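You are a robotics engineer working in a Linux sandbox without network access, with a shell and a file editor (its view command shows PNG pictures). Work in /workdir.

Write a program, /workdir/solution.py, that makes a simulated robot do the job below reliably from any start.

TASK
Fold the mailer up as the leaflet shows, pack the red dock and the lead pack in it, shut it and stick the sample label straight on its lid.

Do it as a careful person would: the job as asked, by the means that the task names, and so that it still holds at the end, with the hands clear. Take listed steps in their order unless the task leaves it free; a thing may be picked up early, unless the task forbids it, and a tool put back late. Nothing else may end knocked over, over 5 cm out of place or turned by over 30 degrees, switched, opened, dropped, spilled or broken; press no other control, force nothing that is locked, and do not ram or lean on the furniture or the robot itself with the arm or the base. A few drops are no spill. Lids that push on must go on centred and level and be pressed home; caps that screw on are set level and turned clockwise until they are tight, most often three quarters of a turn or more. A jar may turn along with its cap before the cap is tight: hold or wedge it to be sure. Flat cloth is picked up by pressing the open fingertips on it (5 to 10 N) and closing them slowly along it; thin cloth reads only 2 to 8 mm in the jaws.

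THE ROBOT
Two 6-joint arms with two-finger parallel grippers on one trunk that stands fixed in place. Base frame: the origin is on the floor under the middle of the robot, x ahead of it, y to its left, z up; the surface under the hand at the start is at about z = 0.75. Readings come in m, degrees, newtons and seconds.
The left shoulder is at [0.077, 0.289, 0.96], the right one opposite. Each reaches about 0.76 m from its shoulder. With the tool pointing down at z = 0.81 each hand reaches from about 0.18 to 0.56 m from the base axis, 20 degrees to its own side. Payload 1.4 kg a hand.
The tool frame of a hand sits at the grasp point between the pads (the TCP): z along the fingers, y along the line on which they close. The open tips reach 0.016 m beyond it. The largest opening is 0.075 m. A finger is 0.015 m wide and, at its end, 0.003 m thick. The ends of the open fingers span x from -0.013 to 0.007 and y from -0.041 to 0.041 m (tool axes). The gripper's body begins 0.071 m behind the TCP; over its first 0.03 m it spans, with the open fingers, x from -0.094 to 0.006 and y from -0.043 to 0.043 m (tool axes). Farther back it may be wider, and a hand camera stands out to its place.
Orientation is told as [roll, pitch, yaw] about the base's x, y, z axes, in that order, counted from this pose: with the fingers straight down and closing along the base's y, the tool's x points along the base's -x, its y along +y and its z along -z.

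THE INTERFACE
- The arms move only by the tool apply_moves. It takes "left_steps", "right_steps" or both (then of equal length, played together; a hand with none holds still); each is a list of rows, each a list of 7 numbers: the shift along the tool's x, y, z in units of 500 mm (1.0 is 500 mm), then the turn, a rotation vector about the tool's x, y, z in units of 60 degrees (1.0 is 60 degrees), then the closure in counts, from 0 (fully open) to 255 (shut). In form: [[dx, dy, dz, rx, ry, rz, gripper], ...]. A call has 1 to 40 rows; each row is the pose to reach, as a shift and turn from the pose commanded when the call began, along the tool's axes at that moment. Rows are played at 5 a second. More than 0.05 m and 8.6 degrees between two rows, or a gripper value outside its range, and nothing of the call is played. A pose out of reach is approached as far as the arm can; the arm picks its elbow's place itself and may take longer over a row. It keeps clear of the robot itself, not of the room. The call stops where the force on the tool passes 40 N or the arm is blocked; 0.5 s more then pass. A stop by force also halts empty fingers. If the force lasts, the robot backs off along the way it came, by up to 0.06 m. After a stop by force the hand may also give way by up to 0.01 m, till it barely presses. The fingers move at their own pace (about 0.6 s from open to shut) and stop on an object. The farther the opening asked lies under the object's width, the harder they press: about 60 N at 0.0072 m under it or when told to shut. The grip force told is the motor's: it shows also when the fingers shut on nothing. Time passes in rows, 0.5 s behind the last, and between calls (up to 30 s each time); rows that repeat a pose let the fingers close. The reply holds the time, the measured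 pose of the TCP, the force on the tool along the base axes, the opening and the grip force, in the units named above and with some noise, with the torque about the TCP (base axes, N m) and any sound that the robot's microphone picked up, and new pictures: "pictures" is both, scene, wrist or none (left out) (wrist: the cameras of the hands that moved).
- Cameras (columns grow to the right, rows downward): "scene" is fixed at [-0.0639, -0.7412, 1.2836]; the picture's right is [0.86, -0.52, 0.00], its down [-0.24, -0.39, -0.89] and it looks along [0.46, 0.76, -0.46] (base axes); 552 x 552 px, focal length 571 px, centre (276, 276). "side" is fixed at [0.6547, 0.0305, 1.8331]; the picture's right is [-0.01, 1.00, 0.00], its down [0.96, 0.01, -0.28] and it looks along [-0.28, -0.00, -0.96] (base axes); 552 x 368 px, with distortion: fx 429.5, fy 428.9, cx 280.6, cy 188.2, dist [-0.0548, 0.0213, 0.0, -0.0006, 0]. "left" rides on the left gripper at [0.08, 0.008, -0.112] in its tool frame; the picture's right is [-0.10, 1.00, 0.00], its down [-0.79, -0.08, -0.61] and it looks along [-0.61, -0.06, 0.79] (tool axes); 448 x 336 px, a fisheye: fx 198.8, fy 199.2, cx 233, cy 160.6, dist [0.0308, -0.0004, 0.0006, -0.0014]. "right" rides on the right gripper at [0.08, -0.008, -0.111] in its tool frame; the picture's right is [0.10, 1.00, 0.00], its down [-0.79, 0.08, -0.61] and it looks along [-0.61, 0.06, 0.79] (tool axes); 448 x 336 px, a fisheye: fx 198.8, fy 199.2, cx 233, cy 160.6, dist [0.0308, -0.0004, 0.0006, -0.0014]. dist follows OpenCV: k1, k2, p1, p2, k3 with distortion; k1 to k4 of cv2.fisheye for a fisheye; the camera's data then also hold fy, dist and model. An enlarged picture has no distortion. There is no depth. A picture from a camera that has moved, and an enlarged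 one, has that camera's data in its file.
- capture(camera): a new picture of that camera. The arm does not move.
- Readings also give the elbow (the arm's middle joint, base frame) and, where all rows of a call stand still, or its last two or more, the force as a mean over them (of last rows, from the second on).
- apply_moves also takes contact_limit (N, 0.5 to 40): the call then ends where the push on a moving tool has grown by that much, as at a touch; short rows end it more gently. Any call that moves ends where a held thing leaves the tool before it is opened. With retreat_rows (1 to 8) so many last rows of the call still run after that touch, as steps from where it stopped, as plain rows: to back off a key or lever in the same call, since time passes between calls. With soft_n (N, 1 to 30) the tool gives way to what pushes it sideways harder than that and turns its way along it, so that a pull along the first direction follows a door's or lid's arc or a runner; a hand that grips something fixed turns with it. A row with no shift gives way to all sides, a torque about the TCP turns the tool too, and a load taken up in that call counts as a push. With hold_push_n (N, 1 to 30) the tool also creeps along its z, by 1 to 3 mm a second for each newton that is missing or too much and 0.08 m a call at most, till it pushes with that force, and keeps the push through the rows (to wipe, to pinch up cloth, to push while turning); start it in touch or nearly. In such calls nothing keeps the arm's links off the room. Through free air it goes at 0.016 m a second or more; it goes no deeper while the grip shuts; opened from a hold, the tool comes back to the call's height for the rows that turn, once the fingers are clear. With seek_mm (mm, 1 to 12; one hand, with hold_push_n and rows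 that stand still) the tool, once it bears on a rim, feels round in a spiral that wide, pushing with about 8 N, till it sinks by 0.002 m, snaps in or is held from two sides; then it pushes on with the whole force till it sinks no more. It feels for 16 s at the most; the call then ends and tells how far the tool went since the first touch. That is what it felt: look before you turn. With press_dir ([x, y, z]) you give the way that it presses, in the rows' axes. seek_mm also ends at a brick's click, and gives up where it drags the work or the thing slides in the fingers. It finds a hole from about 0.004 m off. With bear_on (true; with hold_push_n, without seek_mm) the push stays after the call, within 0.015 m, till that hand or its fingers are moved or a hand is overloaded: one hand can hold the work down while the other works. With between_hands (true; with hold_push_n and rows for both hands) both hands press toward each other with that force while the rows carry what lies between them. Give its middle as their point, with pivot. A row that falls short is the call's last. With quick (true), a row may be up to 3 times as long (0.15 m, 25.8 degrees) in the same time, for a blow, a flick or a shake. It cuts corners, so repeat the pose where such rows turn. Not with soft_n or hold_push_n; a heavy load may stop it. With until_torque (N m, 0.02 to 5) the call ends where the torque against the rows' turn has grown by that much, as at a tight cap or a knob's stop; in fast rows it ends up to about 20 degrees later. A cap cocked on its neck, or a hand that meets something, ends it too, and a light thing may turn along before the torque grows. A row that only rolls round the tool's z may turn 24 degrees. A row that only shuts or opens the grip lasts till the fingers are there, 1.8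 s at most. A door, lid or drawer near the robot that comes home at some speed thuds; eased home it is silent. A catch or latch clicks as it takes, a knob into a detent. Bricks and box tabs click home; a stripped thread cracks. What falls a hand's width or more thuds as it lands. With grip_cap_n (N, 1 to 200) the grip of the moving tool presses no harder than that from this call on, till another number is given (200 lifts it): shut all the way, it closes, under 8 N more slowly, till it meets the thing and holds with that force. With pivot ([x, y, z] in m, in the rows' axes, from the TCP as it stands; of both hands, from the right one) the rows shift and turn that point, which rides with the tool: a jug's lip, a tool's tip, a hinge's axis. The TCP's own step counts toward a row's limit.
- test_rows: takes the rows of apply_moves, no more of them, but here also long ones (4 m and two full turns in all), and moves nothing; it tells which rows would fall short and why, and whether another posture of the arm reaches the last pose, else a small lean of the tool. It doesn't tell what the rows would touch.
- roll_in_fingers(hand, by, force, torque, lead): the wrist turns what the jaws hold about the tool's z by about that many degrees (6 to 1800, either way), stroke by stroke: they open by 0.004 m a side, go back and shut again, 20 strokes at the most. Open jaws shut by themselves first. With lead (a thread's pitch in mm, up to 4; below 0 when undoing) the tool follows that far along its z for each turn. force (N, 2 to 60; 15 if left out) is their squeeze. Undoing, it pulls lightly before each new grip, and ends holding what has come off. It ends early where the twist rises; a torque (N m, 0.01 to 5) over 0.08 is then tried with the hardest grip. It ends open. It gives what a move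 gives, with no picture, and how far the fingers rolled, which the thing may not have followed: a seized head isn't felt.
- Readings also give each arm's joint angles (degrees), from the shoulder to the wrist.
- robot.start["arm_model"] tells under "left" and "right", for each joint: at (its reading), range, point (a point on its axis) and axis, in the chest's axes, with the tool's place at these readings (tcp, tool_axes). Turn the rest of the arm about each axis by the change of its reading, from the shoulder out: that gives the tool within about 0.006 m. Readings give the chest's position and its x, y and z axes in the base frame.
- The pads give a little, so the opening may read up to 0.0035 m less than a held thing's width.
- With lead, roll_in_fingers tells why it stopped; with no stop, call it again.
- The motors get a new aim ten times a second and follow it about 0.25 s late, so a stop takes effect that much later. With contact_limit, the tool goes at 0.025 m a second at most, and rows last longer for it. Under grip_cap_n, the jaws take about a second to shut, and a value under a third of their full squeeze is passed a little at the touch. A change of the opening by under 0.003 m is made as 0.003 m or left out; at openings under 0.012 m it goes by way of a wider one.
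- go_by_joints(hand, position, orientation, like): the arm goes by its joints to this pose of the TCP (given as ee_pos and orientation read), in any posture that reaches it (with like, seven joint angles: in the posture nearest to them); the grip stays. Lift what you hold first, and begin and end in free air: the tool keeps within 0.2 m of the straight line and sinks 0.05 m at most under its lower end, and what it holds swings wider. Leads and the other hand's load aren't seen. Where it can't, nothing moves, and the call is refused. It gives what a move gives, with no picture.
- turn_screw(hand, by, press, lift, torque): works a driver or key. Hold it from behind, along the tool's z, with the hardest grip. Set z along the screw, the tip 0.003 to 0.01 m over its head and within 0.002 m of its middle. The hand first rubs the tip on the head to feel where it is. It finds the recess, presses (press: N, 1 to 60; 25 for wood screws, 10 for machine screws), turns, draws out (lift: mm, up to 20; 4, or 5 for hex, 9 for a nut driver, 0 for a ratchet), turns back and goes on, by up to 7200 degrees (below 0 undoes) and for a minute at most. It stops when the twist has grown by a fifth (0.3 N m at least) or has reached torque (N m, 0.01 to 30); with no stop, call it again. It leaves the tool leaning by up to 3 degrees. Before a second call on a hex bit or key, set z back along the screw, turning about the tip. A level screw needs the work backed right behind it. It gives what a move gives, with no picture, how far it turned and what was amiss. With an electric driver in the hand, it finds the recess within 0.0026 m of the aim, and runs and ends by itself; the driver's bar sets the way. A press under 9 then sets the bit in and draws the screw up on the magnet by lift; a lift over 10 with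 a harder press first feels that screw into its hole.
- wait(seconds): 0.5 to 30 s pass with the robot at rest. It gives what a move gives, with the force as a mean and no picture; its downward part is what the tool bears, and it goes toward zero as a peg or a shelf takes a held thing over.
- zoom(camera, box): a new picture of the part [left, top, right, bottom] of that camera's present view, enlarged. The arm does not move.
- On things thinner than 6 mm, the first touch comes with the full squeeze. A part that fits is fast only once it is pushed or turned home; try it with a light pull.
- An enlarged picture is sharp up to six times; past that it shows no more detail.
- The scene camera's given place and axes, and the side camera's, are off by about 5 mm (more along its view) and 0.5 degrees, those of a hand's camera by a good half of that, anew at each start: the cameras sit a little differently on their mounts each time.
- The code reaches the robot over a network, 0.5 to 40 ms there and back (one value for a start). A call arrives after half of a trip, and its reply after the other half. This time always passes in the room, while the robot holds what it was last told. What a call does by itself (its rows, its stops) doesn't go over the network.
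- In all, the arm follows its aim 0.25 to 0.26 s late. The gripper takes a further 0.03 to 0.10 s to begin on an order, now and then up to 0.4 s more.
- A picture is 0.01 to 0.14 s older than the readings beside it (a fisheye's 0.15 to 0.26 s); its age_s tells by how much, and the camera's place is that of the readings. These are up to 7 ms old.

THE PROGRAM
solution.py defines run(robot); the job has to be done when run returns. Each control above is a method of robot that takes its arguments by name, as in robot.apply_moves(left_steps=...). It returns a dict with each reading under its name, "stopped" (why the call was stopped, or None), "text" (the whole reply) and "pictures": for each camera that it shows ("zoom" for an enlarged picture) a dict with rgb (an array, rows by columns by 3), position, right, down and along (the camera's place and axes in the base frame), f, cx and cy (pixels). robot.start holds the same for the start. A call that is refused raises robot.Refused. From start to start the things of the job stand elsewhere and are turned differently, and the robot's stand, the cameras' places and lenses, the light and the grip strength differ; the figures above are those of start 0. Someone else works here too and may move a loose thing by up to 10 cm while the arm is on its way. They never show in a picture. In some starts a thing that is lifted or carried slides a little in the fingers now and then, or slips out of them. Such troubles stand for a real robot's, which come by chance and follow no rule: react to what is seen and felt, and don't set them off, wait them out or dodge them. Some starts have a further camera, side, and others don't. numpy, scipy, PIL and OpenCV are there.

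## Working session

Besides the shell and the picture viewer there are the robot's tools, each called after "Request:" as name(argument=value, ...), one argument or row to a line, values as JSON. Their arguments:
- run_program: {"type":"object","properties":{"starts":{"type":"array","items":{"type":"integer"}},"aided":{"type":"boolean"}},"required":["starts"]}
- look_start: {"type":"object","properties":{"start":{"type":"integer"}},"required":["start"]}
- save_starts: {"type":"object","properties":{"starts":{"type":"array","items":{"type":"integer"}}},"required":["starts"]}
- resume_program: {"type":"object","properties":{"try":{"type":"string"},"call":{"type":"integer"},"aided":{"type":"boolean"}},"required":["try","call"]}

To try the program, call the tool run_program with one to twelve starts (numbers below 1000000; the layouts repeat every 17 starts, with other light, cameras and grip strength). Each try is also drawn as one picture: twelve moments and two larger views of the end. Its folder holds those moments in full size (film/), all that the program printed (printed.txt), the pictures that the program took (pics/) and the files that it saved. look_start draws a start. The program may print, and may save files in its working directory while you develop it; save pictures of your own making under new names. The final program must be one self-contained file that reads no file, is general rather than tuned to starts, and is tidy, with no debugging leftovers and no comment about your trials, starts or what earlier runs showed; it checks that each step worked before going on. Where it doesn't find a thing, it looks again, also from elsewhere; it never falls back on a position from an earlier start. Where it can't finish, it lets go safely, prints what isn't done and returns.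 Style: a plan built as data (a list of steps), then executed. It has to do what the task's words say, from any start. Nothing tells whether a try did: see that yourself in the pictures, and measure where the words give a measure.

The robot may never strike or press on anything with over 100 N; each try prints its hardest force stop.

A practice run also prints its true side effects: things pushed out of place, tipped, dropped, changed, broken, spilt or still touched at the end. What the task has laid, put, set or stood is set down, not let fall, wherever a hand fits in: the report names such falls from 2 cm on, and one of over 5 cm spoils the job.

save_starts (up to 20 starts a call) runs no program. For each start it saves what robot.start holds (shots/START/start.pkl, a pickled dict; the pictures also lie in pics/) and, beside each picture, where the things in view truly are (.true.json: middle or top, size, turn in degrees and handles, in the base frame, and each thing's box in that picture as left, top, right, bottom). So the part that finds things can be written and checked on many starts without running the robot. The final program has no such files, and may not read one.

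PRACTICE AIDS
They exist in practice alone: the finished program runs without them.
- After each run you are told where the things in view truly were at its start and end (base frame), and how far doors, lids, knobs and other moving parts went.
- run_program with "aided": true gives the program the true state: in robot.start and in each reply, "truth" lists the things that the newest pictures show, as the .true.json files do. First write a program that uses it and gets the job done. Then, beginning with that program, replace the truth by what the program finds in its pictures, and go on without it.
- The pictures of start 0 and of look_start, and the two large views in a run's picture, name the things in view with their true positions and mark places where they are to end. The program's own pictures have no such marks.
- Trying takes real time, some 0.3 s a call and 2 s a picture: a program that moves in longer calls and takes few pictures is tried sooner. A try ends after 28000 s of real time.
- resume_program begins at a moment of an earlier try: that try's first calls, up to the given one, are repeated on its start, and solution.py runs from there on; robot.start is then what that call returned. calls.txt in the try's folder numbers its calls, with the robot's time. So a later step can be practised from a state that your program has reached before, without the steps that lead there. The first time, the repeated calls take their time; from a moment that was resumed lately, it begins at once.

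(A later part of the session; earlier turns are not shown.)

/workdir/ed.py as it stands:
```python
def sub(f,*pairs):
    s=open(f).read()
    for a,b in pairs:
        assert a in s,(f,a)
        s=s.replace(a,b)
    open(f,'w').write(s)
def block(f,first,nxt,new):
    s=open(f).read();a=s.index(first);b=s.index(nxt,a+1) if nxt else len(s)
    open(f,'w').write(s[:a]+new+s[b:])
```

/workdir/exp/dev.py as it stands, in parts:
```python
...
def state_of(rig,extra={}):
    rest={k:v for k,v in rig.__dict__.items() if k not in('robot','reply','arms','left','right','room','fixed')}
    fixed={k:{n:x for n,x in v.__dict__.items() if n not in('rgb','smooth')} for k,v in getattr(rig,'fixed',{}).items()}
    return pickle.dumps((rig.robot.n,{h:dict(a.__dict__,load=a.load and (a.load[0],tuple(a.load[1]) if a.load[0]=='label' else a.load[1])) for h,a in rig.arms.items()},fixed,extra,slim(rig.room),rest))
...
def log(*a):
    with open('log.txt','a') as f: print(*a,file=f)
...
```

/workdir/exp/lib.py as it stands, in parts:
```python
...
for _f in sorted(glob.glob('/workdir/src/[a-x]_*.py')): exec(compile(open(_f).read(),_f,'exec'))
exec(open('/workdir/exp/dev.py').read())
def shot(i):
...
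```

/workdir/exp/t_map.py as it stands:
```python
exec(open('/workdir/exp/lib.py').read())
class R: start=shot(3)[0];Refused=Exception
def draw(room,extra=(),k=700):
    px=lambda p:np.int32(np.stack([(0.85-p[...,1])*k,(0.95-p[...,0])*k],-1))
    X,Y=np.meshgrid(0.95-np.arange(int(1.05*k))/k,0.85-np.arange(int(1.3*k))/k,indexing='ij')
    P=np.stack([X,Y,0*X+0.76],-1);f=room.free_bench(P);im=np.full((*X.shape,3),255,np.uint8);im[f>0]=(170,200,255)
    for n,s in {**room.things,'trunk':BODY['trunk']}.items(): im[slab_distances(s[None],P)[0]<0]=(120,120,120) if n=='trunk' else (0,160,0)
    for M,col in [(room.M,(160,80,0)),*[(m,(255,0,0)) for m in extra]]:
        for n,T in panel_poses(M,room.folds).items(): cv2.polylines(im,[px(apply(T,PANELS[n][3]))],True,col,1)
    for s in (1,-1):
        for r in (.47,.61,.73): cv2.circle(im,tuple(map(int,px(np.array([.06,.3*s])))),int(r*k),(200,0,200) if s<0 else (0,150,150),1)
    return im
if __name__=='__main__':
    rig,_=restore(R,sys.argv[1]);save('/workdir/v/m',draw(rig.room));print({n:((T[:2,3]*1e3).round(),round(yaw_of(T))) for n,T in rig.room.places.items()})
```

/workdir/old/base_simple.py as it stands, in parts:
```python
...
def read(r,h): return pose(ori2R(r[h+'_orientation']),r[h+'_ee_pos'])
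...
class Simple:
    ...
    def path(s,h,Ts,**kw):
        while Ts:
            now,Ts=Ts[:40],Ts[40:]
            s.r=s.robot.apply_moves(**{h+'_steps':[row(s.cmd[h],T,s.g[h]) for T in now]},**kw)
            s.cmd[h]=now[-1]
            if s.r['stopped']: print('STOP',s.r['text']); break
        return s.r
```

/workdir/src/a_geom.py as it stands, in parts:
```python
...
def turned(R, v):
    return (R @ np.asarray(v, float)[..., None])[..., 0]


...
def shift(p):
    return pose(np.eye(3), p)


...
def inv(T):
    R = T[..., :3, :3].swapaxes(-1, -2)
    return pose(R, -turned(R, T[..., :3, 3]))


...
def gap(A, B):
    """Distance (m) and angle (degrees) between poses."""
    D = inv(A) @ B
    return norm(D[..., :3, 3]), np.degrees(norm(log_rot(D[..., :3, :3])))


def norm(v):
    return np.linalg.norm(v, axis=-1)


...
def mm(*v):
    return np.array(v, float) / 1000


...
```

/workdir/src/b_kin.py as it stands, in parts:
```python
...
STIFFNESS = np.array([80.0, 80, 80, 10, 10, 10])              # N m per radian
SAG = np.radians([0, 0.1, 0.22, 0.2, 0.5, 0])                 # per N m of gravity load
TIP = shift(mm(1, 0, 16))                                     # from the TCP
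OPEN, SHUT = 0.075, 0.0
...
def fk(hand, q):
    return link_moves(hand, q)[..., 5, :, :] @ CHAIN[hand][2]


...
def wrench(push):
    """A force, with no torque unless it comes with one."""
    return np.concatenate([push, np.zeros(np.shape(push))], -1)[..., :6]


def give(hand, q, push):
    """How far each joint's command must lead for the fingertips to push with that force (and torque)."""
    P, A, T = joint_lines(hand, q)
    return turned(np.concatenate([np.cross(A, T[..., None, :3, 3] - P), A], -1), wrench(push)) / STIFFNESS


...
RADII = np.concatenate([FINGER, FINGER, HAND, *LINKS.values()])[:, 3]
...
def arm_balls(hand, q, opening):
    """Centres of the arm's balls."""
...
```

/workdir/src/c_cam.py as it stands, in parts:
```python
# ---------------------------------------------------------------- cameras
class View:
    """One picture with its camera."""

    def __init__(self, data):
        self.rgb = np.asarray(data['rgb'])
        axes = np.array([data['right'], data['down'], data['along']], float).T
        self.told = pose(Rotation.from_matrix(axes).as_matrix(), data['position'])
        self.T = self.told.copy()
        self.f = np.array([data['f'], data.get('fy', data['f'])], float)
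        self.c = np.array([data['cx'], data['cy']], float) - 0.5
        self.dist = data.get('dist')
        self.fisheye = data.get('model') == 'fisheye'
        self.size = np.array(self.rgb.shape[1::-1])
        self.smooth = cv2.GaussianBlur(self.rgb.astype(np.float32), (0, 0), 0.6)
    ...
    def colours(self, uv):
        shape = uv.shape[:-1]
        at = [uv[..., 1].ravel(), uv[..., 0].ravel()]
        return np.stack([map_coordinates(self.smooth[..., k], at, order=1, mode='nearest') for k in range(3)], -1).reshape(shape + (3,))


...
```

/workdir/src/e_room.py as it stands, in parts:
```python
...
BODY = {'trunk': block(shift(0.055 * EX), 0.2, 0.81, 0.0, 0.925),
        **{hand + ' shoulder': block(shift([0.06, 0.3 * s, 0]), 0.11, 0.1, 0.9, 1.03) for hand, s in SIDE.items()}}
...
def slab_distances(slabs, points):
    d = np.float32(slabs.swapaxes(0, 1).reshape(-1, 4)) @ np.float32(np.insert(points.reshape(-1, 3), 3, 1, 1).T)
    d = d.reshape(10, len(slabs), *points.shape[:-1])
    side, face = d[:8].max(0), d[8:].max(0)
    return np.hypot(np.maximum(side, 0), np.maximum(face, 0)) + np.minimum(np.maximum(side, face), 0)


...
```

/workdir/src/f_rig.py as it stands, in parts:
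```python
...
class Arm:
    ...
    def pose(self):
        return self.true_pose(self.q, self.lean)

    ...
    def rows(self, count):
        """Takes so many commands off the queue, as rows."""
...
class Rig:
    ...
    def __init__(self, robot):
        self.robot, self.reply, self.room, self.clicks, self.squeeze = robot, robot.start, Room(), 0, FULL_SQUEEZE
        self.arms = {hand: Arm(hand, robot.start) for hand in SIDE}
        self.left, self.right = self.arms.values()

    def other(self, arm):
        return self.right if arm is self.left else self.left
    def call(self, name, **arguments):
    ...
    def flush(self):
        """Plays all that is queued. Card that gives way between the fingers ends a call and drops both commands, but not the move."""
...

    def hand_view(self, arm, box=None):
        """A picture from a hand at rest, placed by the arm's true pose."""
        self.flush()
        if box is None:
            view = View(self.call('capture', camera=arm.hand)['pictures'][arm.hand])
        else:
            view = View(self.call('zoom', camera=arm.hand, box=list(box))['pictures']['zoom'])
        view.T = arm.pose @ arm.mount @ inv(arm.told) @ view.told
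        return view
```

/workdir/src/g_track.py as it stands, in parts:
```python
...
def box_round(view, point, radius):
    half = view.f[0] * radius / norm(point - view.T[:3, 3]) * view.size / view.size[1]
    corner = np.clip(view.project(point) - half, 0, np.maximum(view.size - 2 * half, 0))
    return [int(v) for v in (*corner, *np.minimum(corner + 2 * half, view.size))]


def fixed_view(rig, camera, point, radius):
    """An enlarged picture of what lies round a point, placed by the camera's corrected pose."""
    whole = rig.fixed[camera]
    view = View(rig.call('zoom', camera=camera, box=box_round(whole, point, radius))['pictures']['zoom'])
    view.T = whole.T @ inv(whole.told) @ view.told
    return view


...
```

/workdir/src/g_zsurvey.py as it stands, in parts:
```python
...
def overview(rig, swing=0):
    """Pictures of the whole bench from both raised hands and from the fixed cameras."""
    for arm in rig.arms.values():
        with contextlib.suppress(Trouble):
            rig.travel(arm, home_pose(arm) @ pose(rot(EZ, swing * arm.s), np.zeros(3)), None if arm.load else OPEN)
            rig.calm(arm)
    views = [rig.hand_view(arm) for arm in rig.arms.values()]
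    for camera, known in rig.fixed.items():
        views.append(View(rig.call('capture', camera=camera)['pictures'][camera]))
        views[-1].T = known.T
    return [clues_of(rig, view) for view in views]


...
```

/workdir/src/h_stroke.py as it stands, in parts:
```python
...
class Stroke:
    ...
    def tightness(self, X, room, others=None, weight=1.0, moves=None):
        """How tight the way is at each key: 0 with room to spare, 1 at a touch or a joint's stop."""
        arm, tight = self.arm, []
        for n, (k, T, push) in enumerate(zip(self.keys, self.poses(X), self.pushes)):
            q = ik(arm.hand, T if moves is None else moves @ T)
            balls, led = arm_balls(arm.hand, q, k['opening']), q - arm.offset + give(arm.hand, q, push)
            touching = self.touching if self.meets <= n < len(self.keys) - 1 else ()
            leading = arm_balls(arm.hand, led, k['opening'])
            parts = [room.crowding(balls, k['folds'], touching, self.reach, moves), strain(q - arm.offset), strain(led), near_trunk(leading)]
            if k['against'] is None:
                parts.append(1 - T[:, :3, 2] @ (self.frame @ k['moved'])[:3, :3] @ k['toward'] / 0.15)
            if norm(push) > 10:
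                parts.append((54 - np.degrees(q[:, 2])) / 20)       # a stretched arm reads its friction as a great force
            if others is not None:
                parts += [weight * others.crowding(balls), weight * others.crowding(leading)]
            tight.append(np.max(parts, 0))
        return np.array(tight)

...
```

```bash
cd /workdir && grep -n "\.rgb" src/*.py | cut -c1-120; cat > /tmp/e.py <<'E'
from ed import *
sub('src/c_cam.py',
("""class View:
    \"\"\"One picture with its camera.\"\"\"

    def __init__(self, data):
        self.rgb = np.asarray(data['rgb'])
""","""# A hue, and a camera's colour cast, is told as the logarithms of red and of blue over green.
BENCH_AND_CARD, CASTS = np.array([[-0.3, 0.13], [0.17, -0.3]]), np.linspace(-0.24, 0.24, 49)


def cast_votes(rgb):
    \"\"\"For each colour cast, how much of a picture would be bench and how much card.\"\"\"
    rgb = cv2.resize(np.float32(rgb), (80, 60), interpolation=cv2.INTER_AREA).reshape(-1, 3)
    rgb = rgb[(rgb.min(1) > 35) & (rgb.max(1) < 250)].T
    near = np.exp(-(((np.log(rgb[::2] / rgb[1]) - BENCH_AND_CARD[..., None])[..., None] - CASTS) / 0.03) ** 2)
    return near[:, 0].swapaxes(1, 2) @ near[:, 1]


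def balanced(rgb, votes):
    \"\"\"The picture without the cast that has the most votes.\"\"\"
    red, blue = divmod((votes + 20).prod(0).argmax(), len(CASTS))
    return np.uint8(np.minimum(rgb / np.exp([CASTS[red], 0, CASTS[blue]]) + 0.5, 255))


class View:
    \"\"\"One picture with its camera.\"\"\"

    def __init__(self, data):
        self.rgb = data['rgb']
"""))
sub('src/f_rig.py',
("""    def hand_view(self, arm, box=None):
        \"\"\"A picture from a hand at rest, placed by the arm's true pose.\"\"\"
        self.flush()
        if box is None:
            view = View(self.call('capture', camera=arm.hand)['pictures'][arm.hand])
        else:
            view = View(self.call('zoom', camera=arm.hand, box=list(box))['pictures']['zoom'])
""","""    def view(self, camera, box=None):
        \"\"\"A new picture, whole or enlarged, in true colours.\"\"\"
        if box is None:
            data = self.call('capture', camera=camera)['pictures'][camera]
        else:
            data = self.call('zoom', camera=camera, box=list(box))['pictures']['zoom']
        self.votes[camera] += cast_votes(data['rgb'])
        return View(dict(data, rgb=balanced(data['rgb'], self.votes[camera])))

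    def hand_view(self, arm, box=None):
        \"\"\"A picture from a hand at rest, placed by the arm's true pose.\"\"\"
        self.flush()
        view = self.view(arm.hand, box)
"""),
("""        self.left, self.right = self.arms.values()
""","""        self.left, self.right = self.arms.values()
        self.fixed, self.votes = {}, Counter()
"""))
sub('src/g_acalib.py',("View(rig.call('capture', camera=camera)['pictures'][camera])","rig.view(camera)"))
sub('src/g_track.py',("View(rig.call('zoom', camera=camera, box=box_round(whole, point, radius))['pictures']['zoom'])","rig.view(camera, box_round(whole, point, radius))"))
sub('src/g_zsurvey.py',("View(rig.call('capture', camera=camera)['pictures'][camera])","rig.view(camera)"))
sub('exp/dev.py',("'room','fixed')}","'room','fixed','votes')}"))
E
PYTHONPATH=. python3 /tmp/e.py; cat > exp/t_wb.py <<'E'
exec(open('/workdir/exp/lib.py').read())
cast=lambda v:CASTS[list(divmod((v+20).prod(0).argmax(),len(CASTS)))]
for run in sorted(os.listdir('/workdir/runs')):
    if run[:3] not in('114','117'): continue
    votes=Counter();hist={};t=time.time();n=0;last={}
    for f in sorted(glob.glob('/workdir/runs/%s/pics/*.png'%run),key=lambda f:int(os.path.basename(f).split('_')[0])):
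        k,cam=os.path.basename(f)[:-4].split('_')
        if int(k)==0: continue
        p=np.array(json.load(open(f[:-4]+'.json'))['position'])
        if cam=='zoom': cam=min(last,key=lambda c:norm(last[c]-p))
        last[cam]=p
        if int(k)>120 and int(k)%3: continue
        votes[cam]+=cast_votes(cv2.imread(f)[...,::-1]);hist.setdefault(cam,[]).append(cast(votes[cam]));n+=1
    print(run,' '.join('%s %s ±%d'%(c[:2],(100*h[-1]).round().astype(int),round(100*abs(np.array(h)-h[-1]).max())) for c,h in sorted(hist.items())))
E
python3 exp/t_wb.py
```

```text
src/c_cam.py:6:        self.rgb = np.asarray(data['rgb'])
src/c_cam.py:14:        self.size = np.array(self.rgb.shape[1::-1])
src/c_cam.py:15:        self.smooth = cv2.GaussianBlur(self.rgb.astype(np.float32), (0, 0), 0.6)
114_start118 le [-2  1] ±1 ri [-4  2] ±1 sc [-5  1] ±16 si [-3  2] ±0
114_start135 le [ 2 -3] ±1 ri [ 3 -5] ±2 sc [-1 -2] ±0 si [-4 -2] ±0
114_start153 le [-2  2] ±1 ri [-1 -1] ±1 sc [-4  3] ±0 si [-1  2] ±0
114_start155 le [0 5] ±1 ri [-2  6] ±1 sc [-2  5] ±1 si [-4  5] ±0
114_start156 le [  3 -12] ±1 ri [  7 -12] ±1 sc [  5 -10] ±0 si [  2 -10] ±1
114_start157 le [ 5 -1] ±1 ri [2 0] ±0 sc [3 1] ±0 si [-2  1] ±0
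114_start159 le [ 8 -5] ±1 ri [4 1] ±1 sc [ 0 -1] ±0 si [ 2 -4] ±0
114_start162 le [ 2 -4] ±1 ri [0 0] ±1 sc [ 0 -2] ±0 si [-3  4] ±1
114_start163 le [ 2 -1] ±1 ri [-1  2] ±1 sc [2 1] ±0 si [ 6 -3] ±0
114_start164 le [-9  7] ±1 ri [1 1] ±1 sc [-5  5] ±0 si [-5  3] ±0
114_start165 le [ 2 -2] ±1 ri [-3  2] ±1 sc [-3 -1] ±1 si [ 0 -1] ±0
114_start167 le [ 1 -1] ±1 ri [ 5 -2] ±1 sc [-1  1] ±0 si [0 0] ±0
117_start152 le [ 0 -4] ±0 ri [0 0] ±1 sc [-5  2] ±1 si [-5  0] ±0
117_start169 le [2 1] ±1 ri [-1  3] ±0 sc [-2  2] ±1 si [-2  2] ±0
117_start170 le [-3  6] ±0 ri [-14  13] ±0 sc [-6 10] ±0 si [-8  9] ±1
117_start172 le [ 1 -2] ±1 ri [-1  2] ±1 sc [-3  0] ±1 si [-3  2] ±0
117_start175 le [0 1] ±1 ri [-1  3] ±1 sc [-1  2] ±0 si [-3  1] ±0
117_start177 le [ 3 -3] ±1 ri [ 4 -3] ±1 sc [ 4 -3] ±0 si [ 8 -6] ±0
117_start178 le [-3 -1] ±1 ri [ 0 -2] ±1 sc [-4  2] ±0 si [ 0 -3] ±0
117_start180 le [1 0] ±2 ri [3 0] ±1 sc [2 2] ±0 si [1 1] ±0
117_start181 le [ 0 -1] ±1 ri [0 0] ±1 sc [ 1 -1] ±1 si [0 1] ±0
117_start184 le [-2  2] ±1 ri [-3  1] ±0 sc [-2  0] ±0 si [-1 -5] ±0
117_start185 le [ 15 -16] ±1 ri [ 1 -2] ±1 sc [1 2] ±0 si [1 1] ±0
117_start187 le [ 6 -2] ±1 ri [ 2 -3] ±0 sc [ 4 -3] ±1 si [ 4 -3] ±0
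```

```bash
cd /workdir && grep -v "^  key\|^why\|find \|^    " runs/117_start152/log.txt | sed -n 1,75p | cut -c1-130
```

```text
cal 7 2 0.47168512973248067 [np.int64(0), np.int64(0)]
fixed True
fixed True
## push the blank within reach
   plan left 0.15 [-1.3 -2. ]
   near 0.43 [ 0.8 -2.7 -1.8] [-0.5 -0.3 -0.1]
   shoved [ 0.012 -0.08 ]  M=([0.315, 0.281, 0.751], 34.0, 0)
cal 9 1 0.5405708823972318 [np.int64(0), np.int64(0)]
fixed True
fixed True
## raise the front wall
   plan right 1 0.55 [ 2.1  1.7 -1.8  0.5 -1.6] 0.0 [-0.9  0.9 -0.5  0.2  0.5]
   near 0.6 [ 0.5  0.6 -2.4] [ 0.4  0.  -0.7]
   ! 95 stopped in row 2 (right hand): the arm was blocked; the commanded pose is now the measured one
TROUBLE a move fell short: stopped in row 2 (right hand): the arm was blocked; the commanded pose is now the measured one
== @105 t132 q0.58/1  M 308 288 37
## raise the front wall
   plan right 1 0.59 [ 2.4  1.7 -2.   0.3 -1.6] 0.04 [-0.6  1.2 -0.6 -0.1  0.3]
   near 0.57 [ 0.1  0.2 -2.3] [ 0.3 -0.2 -0.5]
== @124 t159 q0.61/1 front=30 M 308 288 37
## raise the front wall
   plan right 0 0.2 [ 1.3  0.8 -0.5  0.1 -0.4] 0.18 [-0.4  0.9 -0.3  0.4  0.1]
   near 0.62 [-1.3 -0.4 -3.3] [-0.  -0.  -0.6]
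== @141 t185 q0.61/1 front=51 M 309 288 37
## set the front wall upright
   plan right 0 0.19 [ 0.4 -0.1  0.3  0.2  0.2 -0.4 -0.5] 0.24 [-0.2  0.9 -0.3 -0.3  0.5]
   near 0.56 [-2.1 -2.4  1.3] [-0.1  0.3 -0.2]
== @158 t223 q0.64/1 front=85 M 308 289 37
## lift a wing
   place 43.6 46.0 3.76 [0.28  0.339] 31
   place 238.2 2111.7 3.22 [0.419 0.185] -43
   plan right 0.33 [3.3]
   near 0.53 [-0.4 -6.3  0.6] [0.5 0.4 0.2]
== @171 t255 q0.66/1 front=83 M 280 339 31
## lift a wing
   place 43.0 39.7 0.41 [0.309 0.334] 27
   place 236.4 2398.6 3.42 [0.423 0.19 ] -46
   plan left 1 0.0 [0. 0. 0. 0. 0.] 2.11 [ 3.4 -1.2 -1.1 -2.9 -2.4]
   place 42.8 117.7 2.11 [0.223 0.292] -1
   plan right 0.49 [2.9]
   near 0.62 [ 0.6  2.5 -1.6] [ 0.1 -0.3 -0.5]
== @195 t301 q0.64/1 front=82 M 267 330 22
## lift a wing
   plan left 3 0.0 [0. 0. 0. 0. 0.] 0.77 [-0.  -3.1  0.8 -1.9 -2.7]
   ! 207 stopped in row 2 (right hand): the arm was blocked; the commanded pose is now the measured one
TROUBLE a move fell short: stopped in row 2 (right hand): the arm was blocked; the commanded pose is now the measured one
== @217 t339 q0.64/1 front=82 M 266 330 22
## lift a wing
   plan left 3 0.0 [0. 0. 0. 0. 0.] 0.58 [-0.  -3.5  0.9 -2.4 -2.7]
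   ! 218 stopped in row 36 (right hand): the arm was blocked; the commanded pose is now the measured one
TROUBLE a move fell short: stopped in row 36 (right hand): the arm was blocked; the commanded pose is now the measured one
== @228 t366 q0.64/1 front=82 M 265 330 21
## lift a wing
   plan left 3 0.0 [0. 0. 0. 0. 0.] 0.78 [ 3.6 -0.1 -1.2 -2.6 -3.2]
   place 46.5 96.6 0.0 [0.223 0.294] 0
   plan right 1.82 [3.7]
TROUBLE there is no room for the right hand
== @233 t376 q0.65/1 front=82 M 265 329 21
## lift a wing
   plan left 1 0.0 [0. 0. 0. 0. 0.] 0.51 [-0.  -3.4  0.9 -2.5 -2.9]
   ! 245 stopped in row 2 (right hand): the arm was blocked; the commanded pose is now the measured one
TROUBLE a move fell short: stopped in row 2 (right hand): the arm was blocked; the commanded pose is now the measured one
== @255 t413 q0.65/1 front=82 M 265 330 21
## lift a wing
   plan left 3 0.0 [0. 0. 0. 0. 0.] 0.87 [ 3.4 -0.1 -0.6 -2.1 -2.8]
   place 47.8 96.3 0.0 [0.222 0.296] 0
   plan right 1.87 [3.2]
TROUBLE there is no room for the right hand
== @260 t422 q0.65/1 front=82 M 265 330 21
## lift a wing
   plan left 2 0.0 [0. 0. 0. 0. 0.] 0.62 [ 0.1 -3.7  1.  -1.6 -2.7]
   place 50.6 96.3 0.0 [0.226 0.291] 1
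   plan right 1.74 [3.6]
TROUBLE there is no room for the right hand
== @275 t443 q0.67/1 front=82 M 265 329 21
```

```bash
cd /workdir && cat > exp/t_blk.py <<'E'
exec(open('/workdir/exp/lib.py').read())
import re
for run in ('117_start152','117_start169','114_start118'):
    A=pickle.load(open('/workdir/runs/%s/auto.pkl'%run,'rb'))
    bl=[int(m) for m in re.findall(r'! (\d+) stopped.*blocked',open('/workdir/runs/%s/log.txt'%run).read())]
    print(run);rows=[]
    for n in sorted(A):
        a=pickle.loads(A[n])[1]['right'];q=np.degrees(a['q']);c=np.degrees(a['command'])
        d=[(slab_distances(BODY['trunk'][None],arm_balls('right',np.radians(x),0.0)[None])[0,0]-RADII) for x in (q,c)]
        if n in bl or q[1]>80: rows.append((n in bl,'%4d %s q %s cmd-q %s F %s trunk up %d fore %d | cmd %d %d tip %s'%(n,'B' if n in bl else ' ',q.round().astype(int),(c-q).round().astype(int),a['force'].round().astype(int),1e3*d[0][-4:-1].min(),1e3*d[0][-11:-4].min(),1e3*d[1][-4:-1].min(),1e3*d[1][-11:-4].min(),(a['told'][:3,3]*1e3).round().astype(int))))
    print('\n'.join([r for b,r in rows if b][:7]+[r for b,r in rows if not b][::14][:7]))
E
python3 exp/t_blk.py
```

```text
117_start152
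  95 B q [ 65  69  38  57  82 -56] cmd-q [-1 -1 -2 -6  2 -1] F [-3 -4  0] trunk up 36 fore 125 | cmd 37 140 tip [307 210 789]
 207 B q [ 61  82  41   3  84 -48] cmd-q [ 0 13  1 24 -1  3] F [-4 -8  1] trunk up 6 fore 80 | cmd -25 40 tip [423 314 743]
 218 B q [ 61  80  43   2  84 -51] cmd-q [ 0 13  3 23 -1  3] F [-3 -6  3] trunk up 9 fore 81 | cmd -21 40 tip [420 316 747]
 245 B q [ 60  80  45   1  82 -52] cmd-q [ 0 13  2 23  0  3] F [-2 -4  1] trunk up 11 fore 83 | cmd -17 43 tip [419 313 744]
 287 B q [ 60  79  47  -1  81 -54] cmd-q [ 0 13  2 24  0  3] F [-2 -5  2] trunk up 13 fore 85 | cmd -16 45 tip [419 313 746]
 298 B q [ 59  79  46   1  76 -55] cmd-q [ 0 13  1 25  1  3] F [-3 -4  1] trunk up 12 fore 91 | cmd -18 51 tip [421 311 744]
 309 B q [ 60  79  46   0  79 -55] cmd-q [ 0 13  2 24  0  3] F [-4 -6  1] trunk up 12 fore 88 | cmd -16 48 tip [419 312 745]
 206   q [ 61  84  36   6  84 -49] cmd-q [ 0  8  5 15 -1  3] F [-3 -4 18] trunk up 1 fore 77 | cmd -18 46 tip [424 318 742]
 291   q [ 60  81  44   3  81 -54] cmd-q [ 0 11  5 20 -2  3] F [-3 -7 24] trunk up 9 fore 83 | cmd -16 48 tip [419 310 737]
 361   q [55 82 40  5 84 53] cmd-q [ 0 10  6 19  4 -3] F [-4 -6 23] trunk up 5 fore 102 | cmd -19 70 tip [421 307 739]
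 403   q [58 80 42 11 96 67] cmd-q [ 0 10  6 19  1 -3] F [-3 -6 22] trunk up 10 fore 98 | cmd -13 65 tip [418 302 739]
117_start169
 234 B q [ 57  80  45   2  73 -56] cmd-q [ 0 13  1 25  1  3] F [-2 -4  1] trunk up 10 fore 97 | cmd -20 58 tip [430 307 743]
 245 B q [ 59  81  43   3  78 -53] cmd-q [ 0 12  4 22  0  3] F [-3 -7  2] trunk up 9 fore 91 | cmd -18 52 tip [430 308 744]
 256 B q [ 59  80  45   2  81 -51] cmd-q [ 0 12  2 24  0  3] F [-3 -7  1] trunk up 11 fore 92 | cmd -17 52 tip [432 304 744]
 267 B q [ 58  79  45   1  77 -56] cmd-q [ 0 12  4 22  1  3] F [-4 -7  1] trunk up 12 fore 95 | cmd -16 56 tip [434 306 748]
 278 B q [ 58  78  48   1  79 -55] cmd-q [ 0 12  3 23  0  3] F [-4 -6  1] trunk up 15 fore 96 | cmd -13 56 tip [430 303 747]
 320 B q [ 59  82  41   3  80 -52] cmd-q [ 0 12  3 23  0  3] F [-3 -8  2] trunk up 6 fore 86 | cmd -21 48 tip [430 312 744]
 331 B q [ 59  79  45   2  81 -52] cmd-q [ 0 12  3 23  0  3] F [-4 -7  3] trunk up 12 fore 92 | cmd -15 51 tip [429 307 750]
 233   q [ 57  82  40   4  73 -57] cmd-q [ 0  7  3 14  1  3] F [ 0 -1 14] trunk up 5 fore 94 | cmd -11 67 tip [432 311 743]
 271   q [ 58  80  44   4  77 -56] cmd-q [ 0 11  5 19 -1  3] F [-5 -8 25] trunk up 9 fore 92 | cmd -16 56 tip [430 302 737]
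 443   q [54 82 40  5 87 50] cmd-q [ 0 10  6 19  3 -3] F [ -4 -10  24] trunk up 5 fore 106 | cmd -18 74 tip [437 297 739]
 572   q [30 85 28 55 42 48] cmd-q [ 0  2 -1  1  0 -1] F [-5 -3  1] trunk up 13 fore 163 | cmd 10 159 tip [449 106 773]
114_start118
  88 B q [ 61  85  39  -1  92 -58] cmd-q [ 0 14 -2 26 -3  3] F [-4 -8  1] trunk up -1 fore 70 | cmd -35 31 tip [452 306 737]
  91 B q [ 61  86  35   2  94 -58] cmd-q [-1 13  2 22 -3  4] F [-4 -7  2] trunk up -4 fore 67 | cmd -35 31 tip [453 307 739]
 214 B q [ 57  84  36   9 102  61] cmd-q [ 0 13  0 24  0 -4] F [-5 -8  2] trunk up 1 fore 94 | cmd -29 54 tip [453 298 742]
  87   q [ 61  88  32   3  92 -58] cmd-q [ 0  8  3 14 -2  2] F [-5 -4 14] trunk up -8 fore 65 | cmd -27 42 tip [456 312 742]
 110   q [57 84 34 12 97 57] cmd-q [ 0 10  7 19  1 -3] F [-3 -4 22] trunk up 1 fore 93 | cmd -21 62 tip [435 302 740]
 218   q [ 57  85  31  14 102  61] cmd-q [ 0 11  5 19  1 -2] F [-5 -7 24] trunk up -2 fore 90 | cmd -29 54 tip [452 295 739]
 342   q [ 55  82  28  42  52 -42] cmd-q [0 8 6 9 8 0] F [-2 -2 21] trunk up 6 fore 109 | cmd -13 77 tip [342 255 749]
 362   q [61 80 30 32 83 12] cmd-q [0 7 4 8 2 0] F [ 0 -2 16] trunk up 10 fore 98 | cmd -5 66 tip [350 284 749]
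 601   q [ 26  82  35 -14  27  49] cmd-q [ 1 -2  0  0  1 -1] F [ 7  3 -2] trunk up 20 fore 178 | cmd 22 179 tip [561 141 879]
```

```bash
cd /workdir && cat > exp/t_blk.py <<'E'
exec(open('/workdir/exp/lib.py').read())
import re
rows=[]
for run in sorted(os.listdir('/workdir/runs')):
    if run[:3] not in('114','117'): continue
    A=pickle.load(open('/workdir/runs/%s/auto.pkl'%run,'rb'))
    bl=[int(m) for m in re.findall(r'! (\d+) stopped.*blocked',open('/workdir/runs/%s/log.txt'%run).read())];top=0
    for n in sorted(A):
      for h,a in pickle.loads(A[n])[1].items():
        d,ang_=gap(fk(h,a['q'])@inv(TIP),fk(h,a['command'])@inv(TIP));top=max(top,d)
        if d>0.12: rows.append((n in bl,d,ang_,np.degrees(abs(a['command']-a['q']).max())))
    print(run[-3:],round(top,3),end='; ')
R=np.array(rows);print()
print(np.sort(R[R[:,0]==1][:,1:],0)[:4].T);print(np.sort(R[R[:,0]==0][:,1:],0)[-4:].T)
E
python3 exp/t_blk.py; python3 exp/t_map.py 117_start152@158
```

```text
118 0.281; 135 0.288; 153 0.14; 155 0.174; 156 0.158; 157 0.165; 159 0.174; 162 0.146; 163 0.163; 164 0.152; 165 0.165; 167 0.171; 152 0.271; 169 0.271; 170 0.115; 172 0.176; 175 0.188; 177 0.185; 178 0.175; 180 0.178; 181 0.147; 184 0.181; 185 0.135; 187 0.138; 
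[[ 0.249  0.249  0.25   0.251]
 [36.772 37.326 37.716 37.879]
 [21.388 21.726 22.186 22.269]]
[[ 0.281  0.281  0.287  0.288]
 [41.062 41.066 42.245 42.424]
 [23.496 23.584 23.602 23.798]]
{'tray': (array([615., 230.]), -42), 'dock': (array([655., 198.]), 142)}
```

View /workdir/v/m.png

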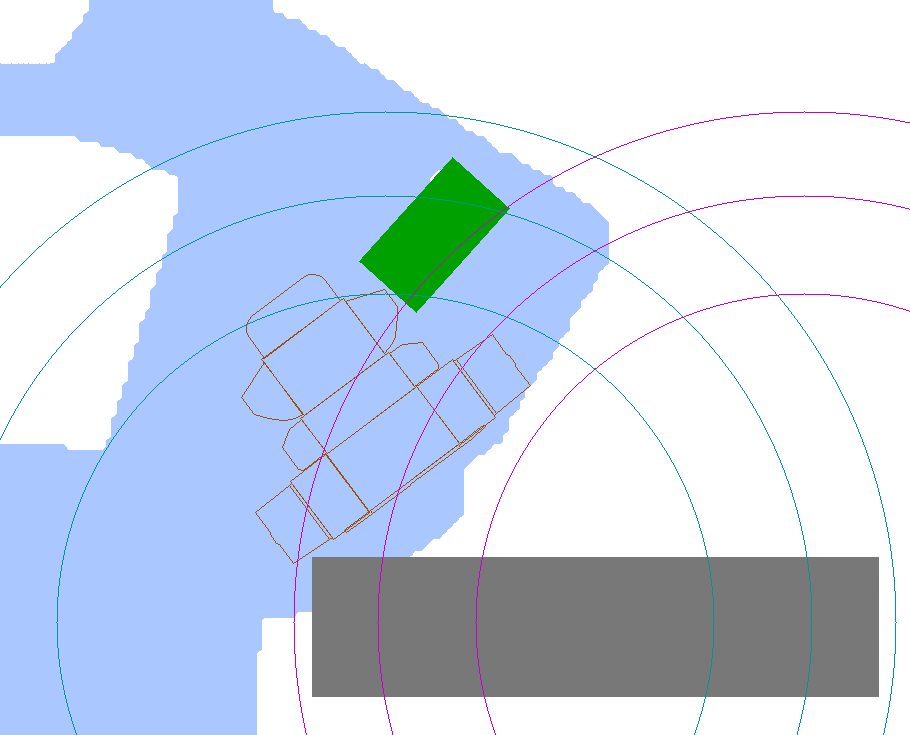

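```bash
cd /workdir && cat > /tmp/e.py <<'E'
from ed import *
sub('src/h_stroke.py',("""            if norm(push) > 10:
                parts.append((54 - np.degrees(q[:, 2])) / 20)       # a stretched arm reads its friction as a great force
""",""))
sub('src/b_kin.py',("""    return turned(np.concatenate([np.cross(A, T[..., None, :3, 3] - P), A], -1), wrench(push)) / STIFFNESS
""","""    levers = np.cross(A, T[..., None, :3, 3] - P)
    lead = turned(np.concatenate([levers, A], -1), wrench(push)) / STIFFNESS
    return lead / np.maximum(norm((levers * lead[..., None]).sum(-2)) / MOST_LEAD, 1)[..., None]
"""),
("""TIP = shift(mm(1, 0, 16)) ""","""MOST_LEAD = 0.205                                             # an arm that trails its command much farther counts as blocked
TIP = shift(mm(1, 0, 16)) """))
sub('src/c_cam.py',("""    red, blue = divmod((votes + 20).prod(0).argmax(), len(CASTS))""","""    red, blue = divmod((np.log(votes + 20).sum(0) - 30 * np.add.outer(CASTS ** 2, CASTS ** 2)).argmax(), len(CASTS))"""),
("that has the most votes.","that has the most votes; a slight cast is the likelier one."))
sub('exp/t_wb.py',("(v+20).prod(0)","(np.log(v + 20).sum(0) - 30 * np.add.outer(CASTS ** 2, CASTS ** 2))"),("if run[:3] not in('114','117')","if run not in('114_start118','117_start170','117_start185','117_start169')"))
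E
PYTHONPATH=. python3 /tmp/e.py; python3 exp/t_wb.py;  awk '/## roll in the right/{f=1} f' runs/117_start187/log.txt | grep -v "find " | sed -n 1,75p | cut -c1-170;  grep -B2 -m1 "## roll in the right" runs/117_start187/log.txt
```

```text
114_start118 le [-2  1] ±1 ri [-4  2] ±1 sc [-5  1] ±1 si [-3  2] ±0
117_start169 le [2 1] ±1 ri [-1  3] ±0 sc [-2  2] ±1 si [-2  2] ±0
117_start170 le [-3  6] ±0 ri [-13  13] ±1 sc [-5  9] ±1 si [-8  9] ±0
117_start185 le [ 14 -15] ±1 ri [ 1 -2] ±1 sc [1 2] ±0 si [1 1] ±0
## roll in the right wall
   plan right 3 0.84 [0. 0. 0.] 0.67 [-0.8 -0.2 -0.2  0.8 -1.5]
   place 0.5 1.1 0.0 [0.391 0.002] 3
   near 0.53 [-2.8  1.3  0.8] [ 0.6 -1.2 -1.9]
     4 @324 [-2. -3. -2.] [0. 0.] 13/8/44 [4, 12, 48] 86/77/58/0 w 0 0
     5 @325 [ 0. -1.  1.] [-0.4 -0.2] 30/8/45 [26, 12, 44] 86/77/58/0 w 0 0
     6 @326 [0. 3. 3.] [-0.6 -0. ] 51/9/47 [50, 12, 42] 86/77/58/0 w 30 30
     7 @327 [-1. -0. -3.] [-0.3  0.5] 73/8/46 [72, 12, 42] 86/77/58/0 w 64 64
     8 @328 [ 2. -2. -0.] [ 0.  -0.2] 87/10/52 [86, 12, 48] 86/77/58/0 w 64 64
     9 @329 [3. 2. 2.] [-0.1] 92/13/65 [90, 12, 61] 86/77/58/0 w 57 58
     10 @330 [ 3. -3.  1.] [0.3] 98/13/75 [90, 12, 79] 79/77/58/0 w 52 52
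     11 @331 [  4. -10.  -2.] [0.5] 110/12/80 [90, 12, 100] 72/68/58/0 w 46 46
   ! 332 stopped in row 3 (right hand): the held thing left the tool; the commanded pose is now the measured one
   ! 333 stopped in row 3 (right hand): the held thing left the tool; the commanded pose is now the measured one
     12 @334 [  1. -11. -16.] [-0.] 112/12/90 [90, 12, 125] 70/68/58/0 w 36 36
   ! 335 stopped in row 3 (right hand): the held thing left the tool; the commanded pose is now the measured one
     13 @336 [ -3. -17. -32.] [-3.4] 117/2/97 [90, 32, 125] 71/71/58/0 w 26 26
TROUBLE the right hand lost its way
== @344 t621 q0.70/1 back=67 BEL=87 BER=87 front=71 FEL=88 FER=92 IR=27(56) lid=-57(-53?) OR=69(66) TR=29(2) WL=58 M 394 18 10
## straighten the front wall
   plan left 0.0 [0. 0. 0.]
   near 0.63 [-0.7 -1.6 -1.2] [ 0.2 -0.1 -0.3]
     2 @349 [ 4. -3.  2.] [] 92 [92] 92/66/58/0 w 0 0
== @355 t646 q0.73/1 back=67 BEL=87 BER=87 front=88(92?) FEL=90 FER=92 IR=31(56) lid=-57(-53?) OR=65 TR=29(2) WL=58 M 394 19 10
## straighten the back wall
   plan left 0.0 [0. 0. 0.]
   near 0.58 [-0.5 -0.   1. ] [-0.2 -0.  -0.4]
     2 @361 [11. -3.  4.] [] 92 [92] 88/92/58/0 w 0 0
== @367 t672 q0.71/1 back=82(92?) BEL=86 BER=85 front=88 FEL=90 FER=91 IR=31(55) lid=-57 OR=64 TR=29(2) WL=59 M 394 18 10
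## roll in the right wall
   plan right 2 1.76 [ 2.4 -2.3  0.8] 0.6 [-0.7  0.3  0.2  1.3 -0.7]
   place 65.9 2.0 1.76 [0.372 0.026] -1
why right [ 2.4 -2.3  0.8]
  key 1 room 1.8 ball20@[ -4. -94.  80.] strain 0.0  other 0.0
  key 8 room 0.0  strain 0.0  other 0.4
  key 9 room 0.0  strain 0.0  other 0.4
  key 10 room 0.0  strain 0.0  other 0.8
  key 12 room 0.0  strain 0.0  other 0.4
  key 13 room 0.0  strain 0.0  other 0.4
  key 14 room 0.0  strain 0.0  other 0.4
  key 15 room 0.0  strain 0.0  other 0.4
  key 16 room 0.0  strain 0.0  other 0.4
why left [-0.7  0.3  0.2  1.3 -0.7]
  key 1 room 0.4 ball10@[ 3. 71. 65.] strain 0.0  other 0.0
  key 2 room 0.6 ball10@[ 5. 67. 58.] strain 0.0  other 0.0
  key 3 room 0.6 ball10@[ 5. 67. 58.] strain 0.0  other 0.0
  key 4 room 0.6 ball10@[ 5. 67. 58.] strain 0.0  other 0.0
  key 5 room 0.6 ball10@[ 5. 67. 58.] strain 0.0  other 0.0
  key 6 room 0.6 ball10@[ 5. 67. 58.] strain 0.0  other 0.0
  key 7 room 0.6 ball10@[ 5. 67. 58.] strain 0.0  other 0.0
TROUBLE there is no room for both hands
== @372 t681 q0.69/1 back=82(92?) BEL=86 BER=86 front=88 FEL=90 FER=91 IR=33(55) lid=-57 OR=64 TR=27(2) WL=59 M 394 18 10
## roll in the right wall
   plan right 3 0.73 [0. 0. 0.] 0.49 [-0.8  0.2  0.2  1.1 -1.2]
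   place 0.2 1.9 0.0 [0.394 0.009] 1
   plan left 0.0 [0.]
   near 0.63 [-1.5  0.1 -0.7] [ 0.4 -0.3  0. ]
     6 @378 [1. 1. 2.] [0. 0.] -99 [] 88/80/58/0 w 2 0
     7 @379 [1. 0. 2.] [0.2 0.1] -99 [] 89/80/58/0 w 2 0
== @384 t705 q0.70/1 back=82 BEL=87 BER=85(88) front=88 FEL=90 FER=90 IR=36(55) lid=-57 OR=64 TR=24(2) WL=61(58) M 393 10 1
## straighten the back wall
   plan left 0.0 [0. 0. 0.]
   near 0.6 [-2.  -1.   1.4] [ 0.2 -0.1 -0.5]
     2 @399 [14. -4.  5.] [] 92 [92] 88/92/58/0 w 0 0
== @405 t740 q0.72/1 back=81(92?) BEL=87 BER=79(88) front=88 FEL=89 FER=87(91) IR=39(55) lid=-56 OR=64 TR=20(2) WL=61(58) M 393 10 1
## roll in the right wall
   plan right 2 1.8 [ 2.8 -3.1  0.7] 0.56 [-0.9  0.3 -0.1  0.4 -1.5]
   place 70.3 0.2 1.8 [ 0.375 -0.001] 0
why right [ 2.8 -3.1  0.7]
  key 1 room 1.8 ball24@[  4. -95.  79.] strain 0.0  other 0.0
  key 8 room 0.0  strain 0.0  other 0.4
  key 9 room 0.0  strain 0.0  other 0.4
  key 10 room 0.0  strain 0.0  other 0.7
why left [-0.9  0.3 -0.1  0.4 -1.5]
  key 1 room 0.5 ball10@[-2. 69. 63.] strain 0.0  other 0.0
     2 @314 [ 8. -5.  1.] [] 92 [92] 88/92/58/0 w 0 0
== @320 t579 q0.75/1 back=82(92?) BEL=88 BER=88 front=88 FEL=89 FER=90 IR=22(27) lid=-54 TR=6(1) WL=59 M 399 26 6
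## roll in the right wall
```

```bash
cd /workdir && ls && wc -l src/*.py && cat mk.sh dr.sh && cat final.py
```

```text
__pycache__
dr.sh
dry.py
ears.py
ed.py
ends.py
exp
film.py
final.py
kinks.py
last.sh
lids.py
log.txt
mk.sh
mont.py
old
pic.py
pics
pl.sh
rolls.py
runs
shots
solution.py
src
st.py
start0
sum.sh
unused.py
v
   129 src/a_geom.py
   110 src/b_kin.py
    96 src/c_cam.py
   136 src/d_blank.py
    96 src/e_room.py
   300 src/f_rig.py
   108 src/g_acalib.py
   312 src/g_track.py
   233 src/g_zsurvey.py
   185 src/h_stroke.py
   546 src/i_fold.py
   113 src/j_lid.py
   134 src/k_pack.py
   201 src/l_label.py
   142 src/p_plan.py
  2841 total
#!/bin/bash
# ./mk.sh exp/x.py [RUN@call] : library + dev helpers + experiment
cd /workdir; cat src/[a-x]_*.py exp/dev.py $1 > solution.py; echo "RESUME='$2'" >> solution.py; python3 -m py_compile solution.py
#!/bin/bash
# dr.sh exp ck : build and dry-run
./mk.sh $1 $2; rm -f /tmp/dry/log.txt; python3 dry.py $2; grep -v '^     \|offset\|^  key\|^why\|feel' /tmp/dry/log.txt | tail -${3:-12} | cut -c1-150
import glob,re,sys,subprocess
t=''.join(open(f).read() for f in sorted(glob.glob('/workdir/src/[a-x]_*.py')))
t=''.join(l for l in t.splitlines(True) if '# DEV' not in l)
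t=re.sub(r'\n{4,}','\n\n\n',t).strip('\n')+'\n'
out=sys.argv[1] if len(sys.argv)>1 else '/workdir/solution.py'
open(out,'w').write(t)
compile(t,out,'exec')
print(len(t.splitlines()),'lines', re.findall(r'\b(?:log|dump|snap|why|report|STEP|SEEN|tstr|pickle|rel|ang)\b[\(\[\.]',t))
```

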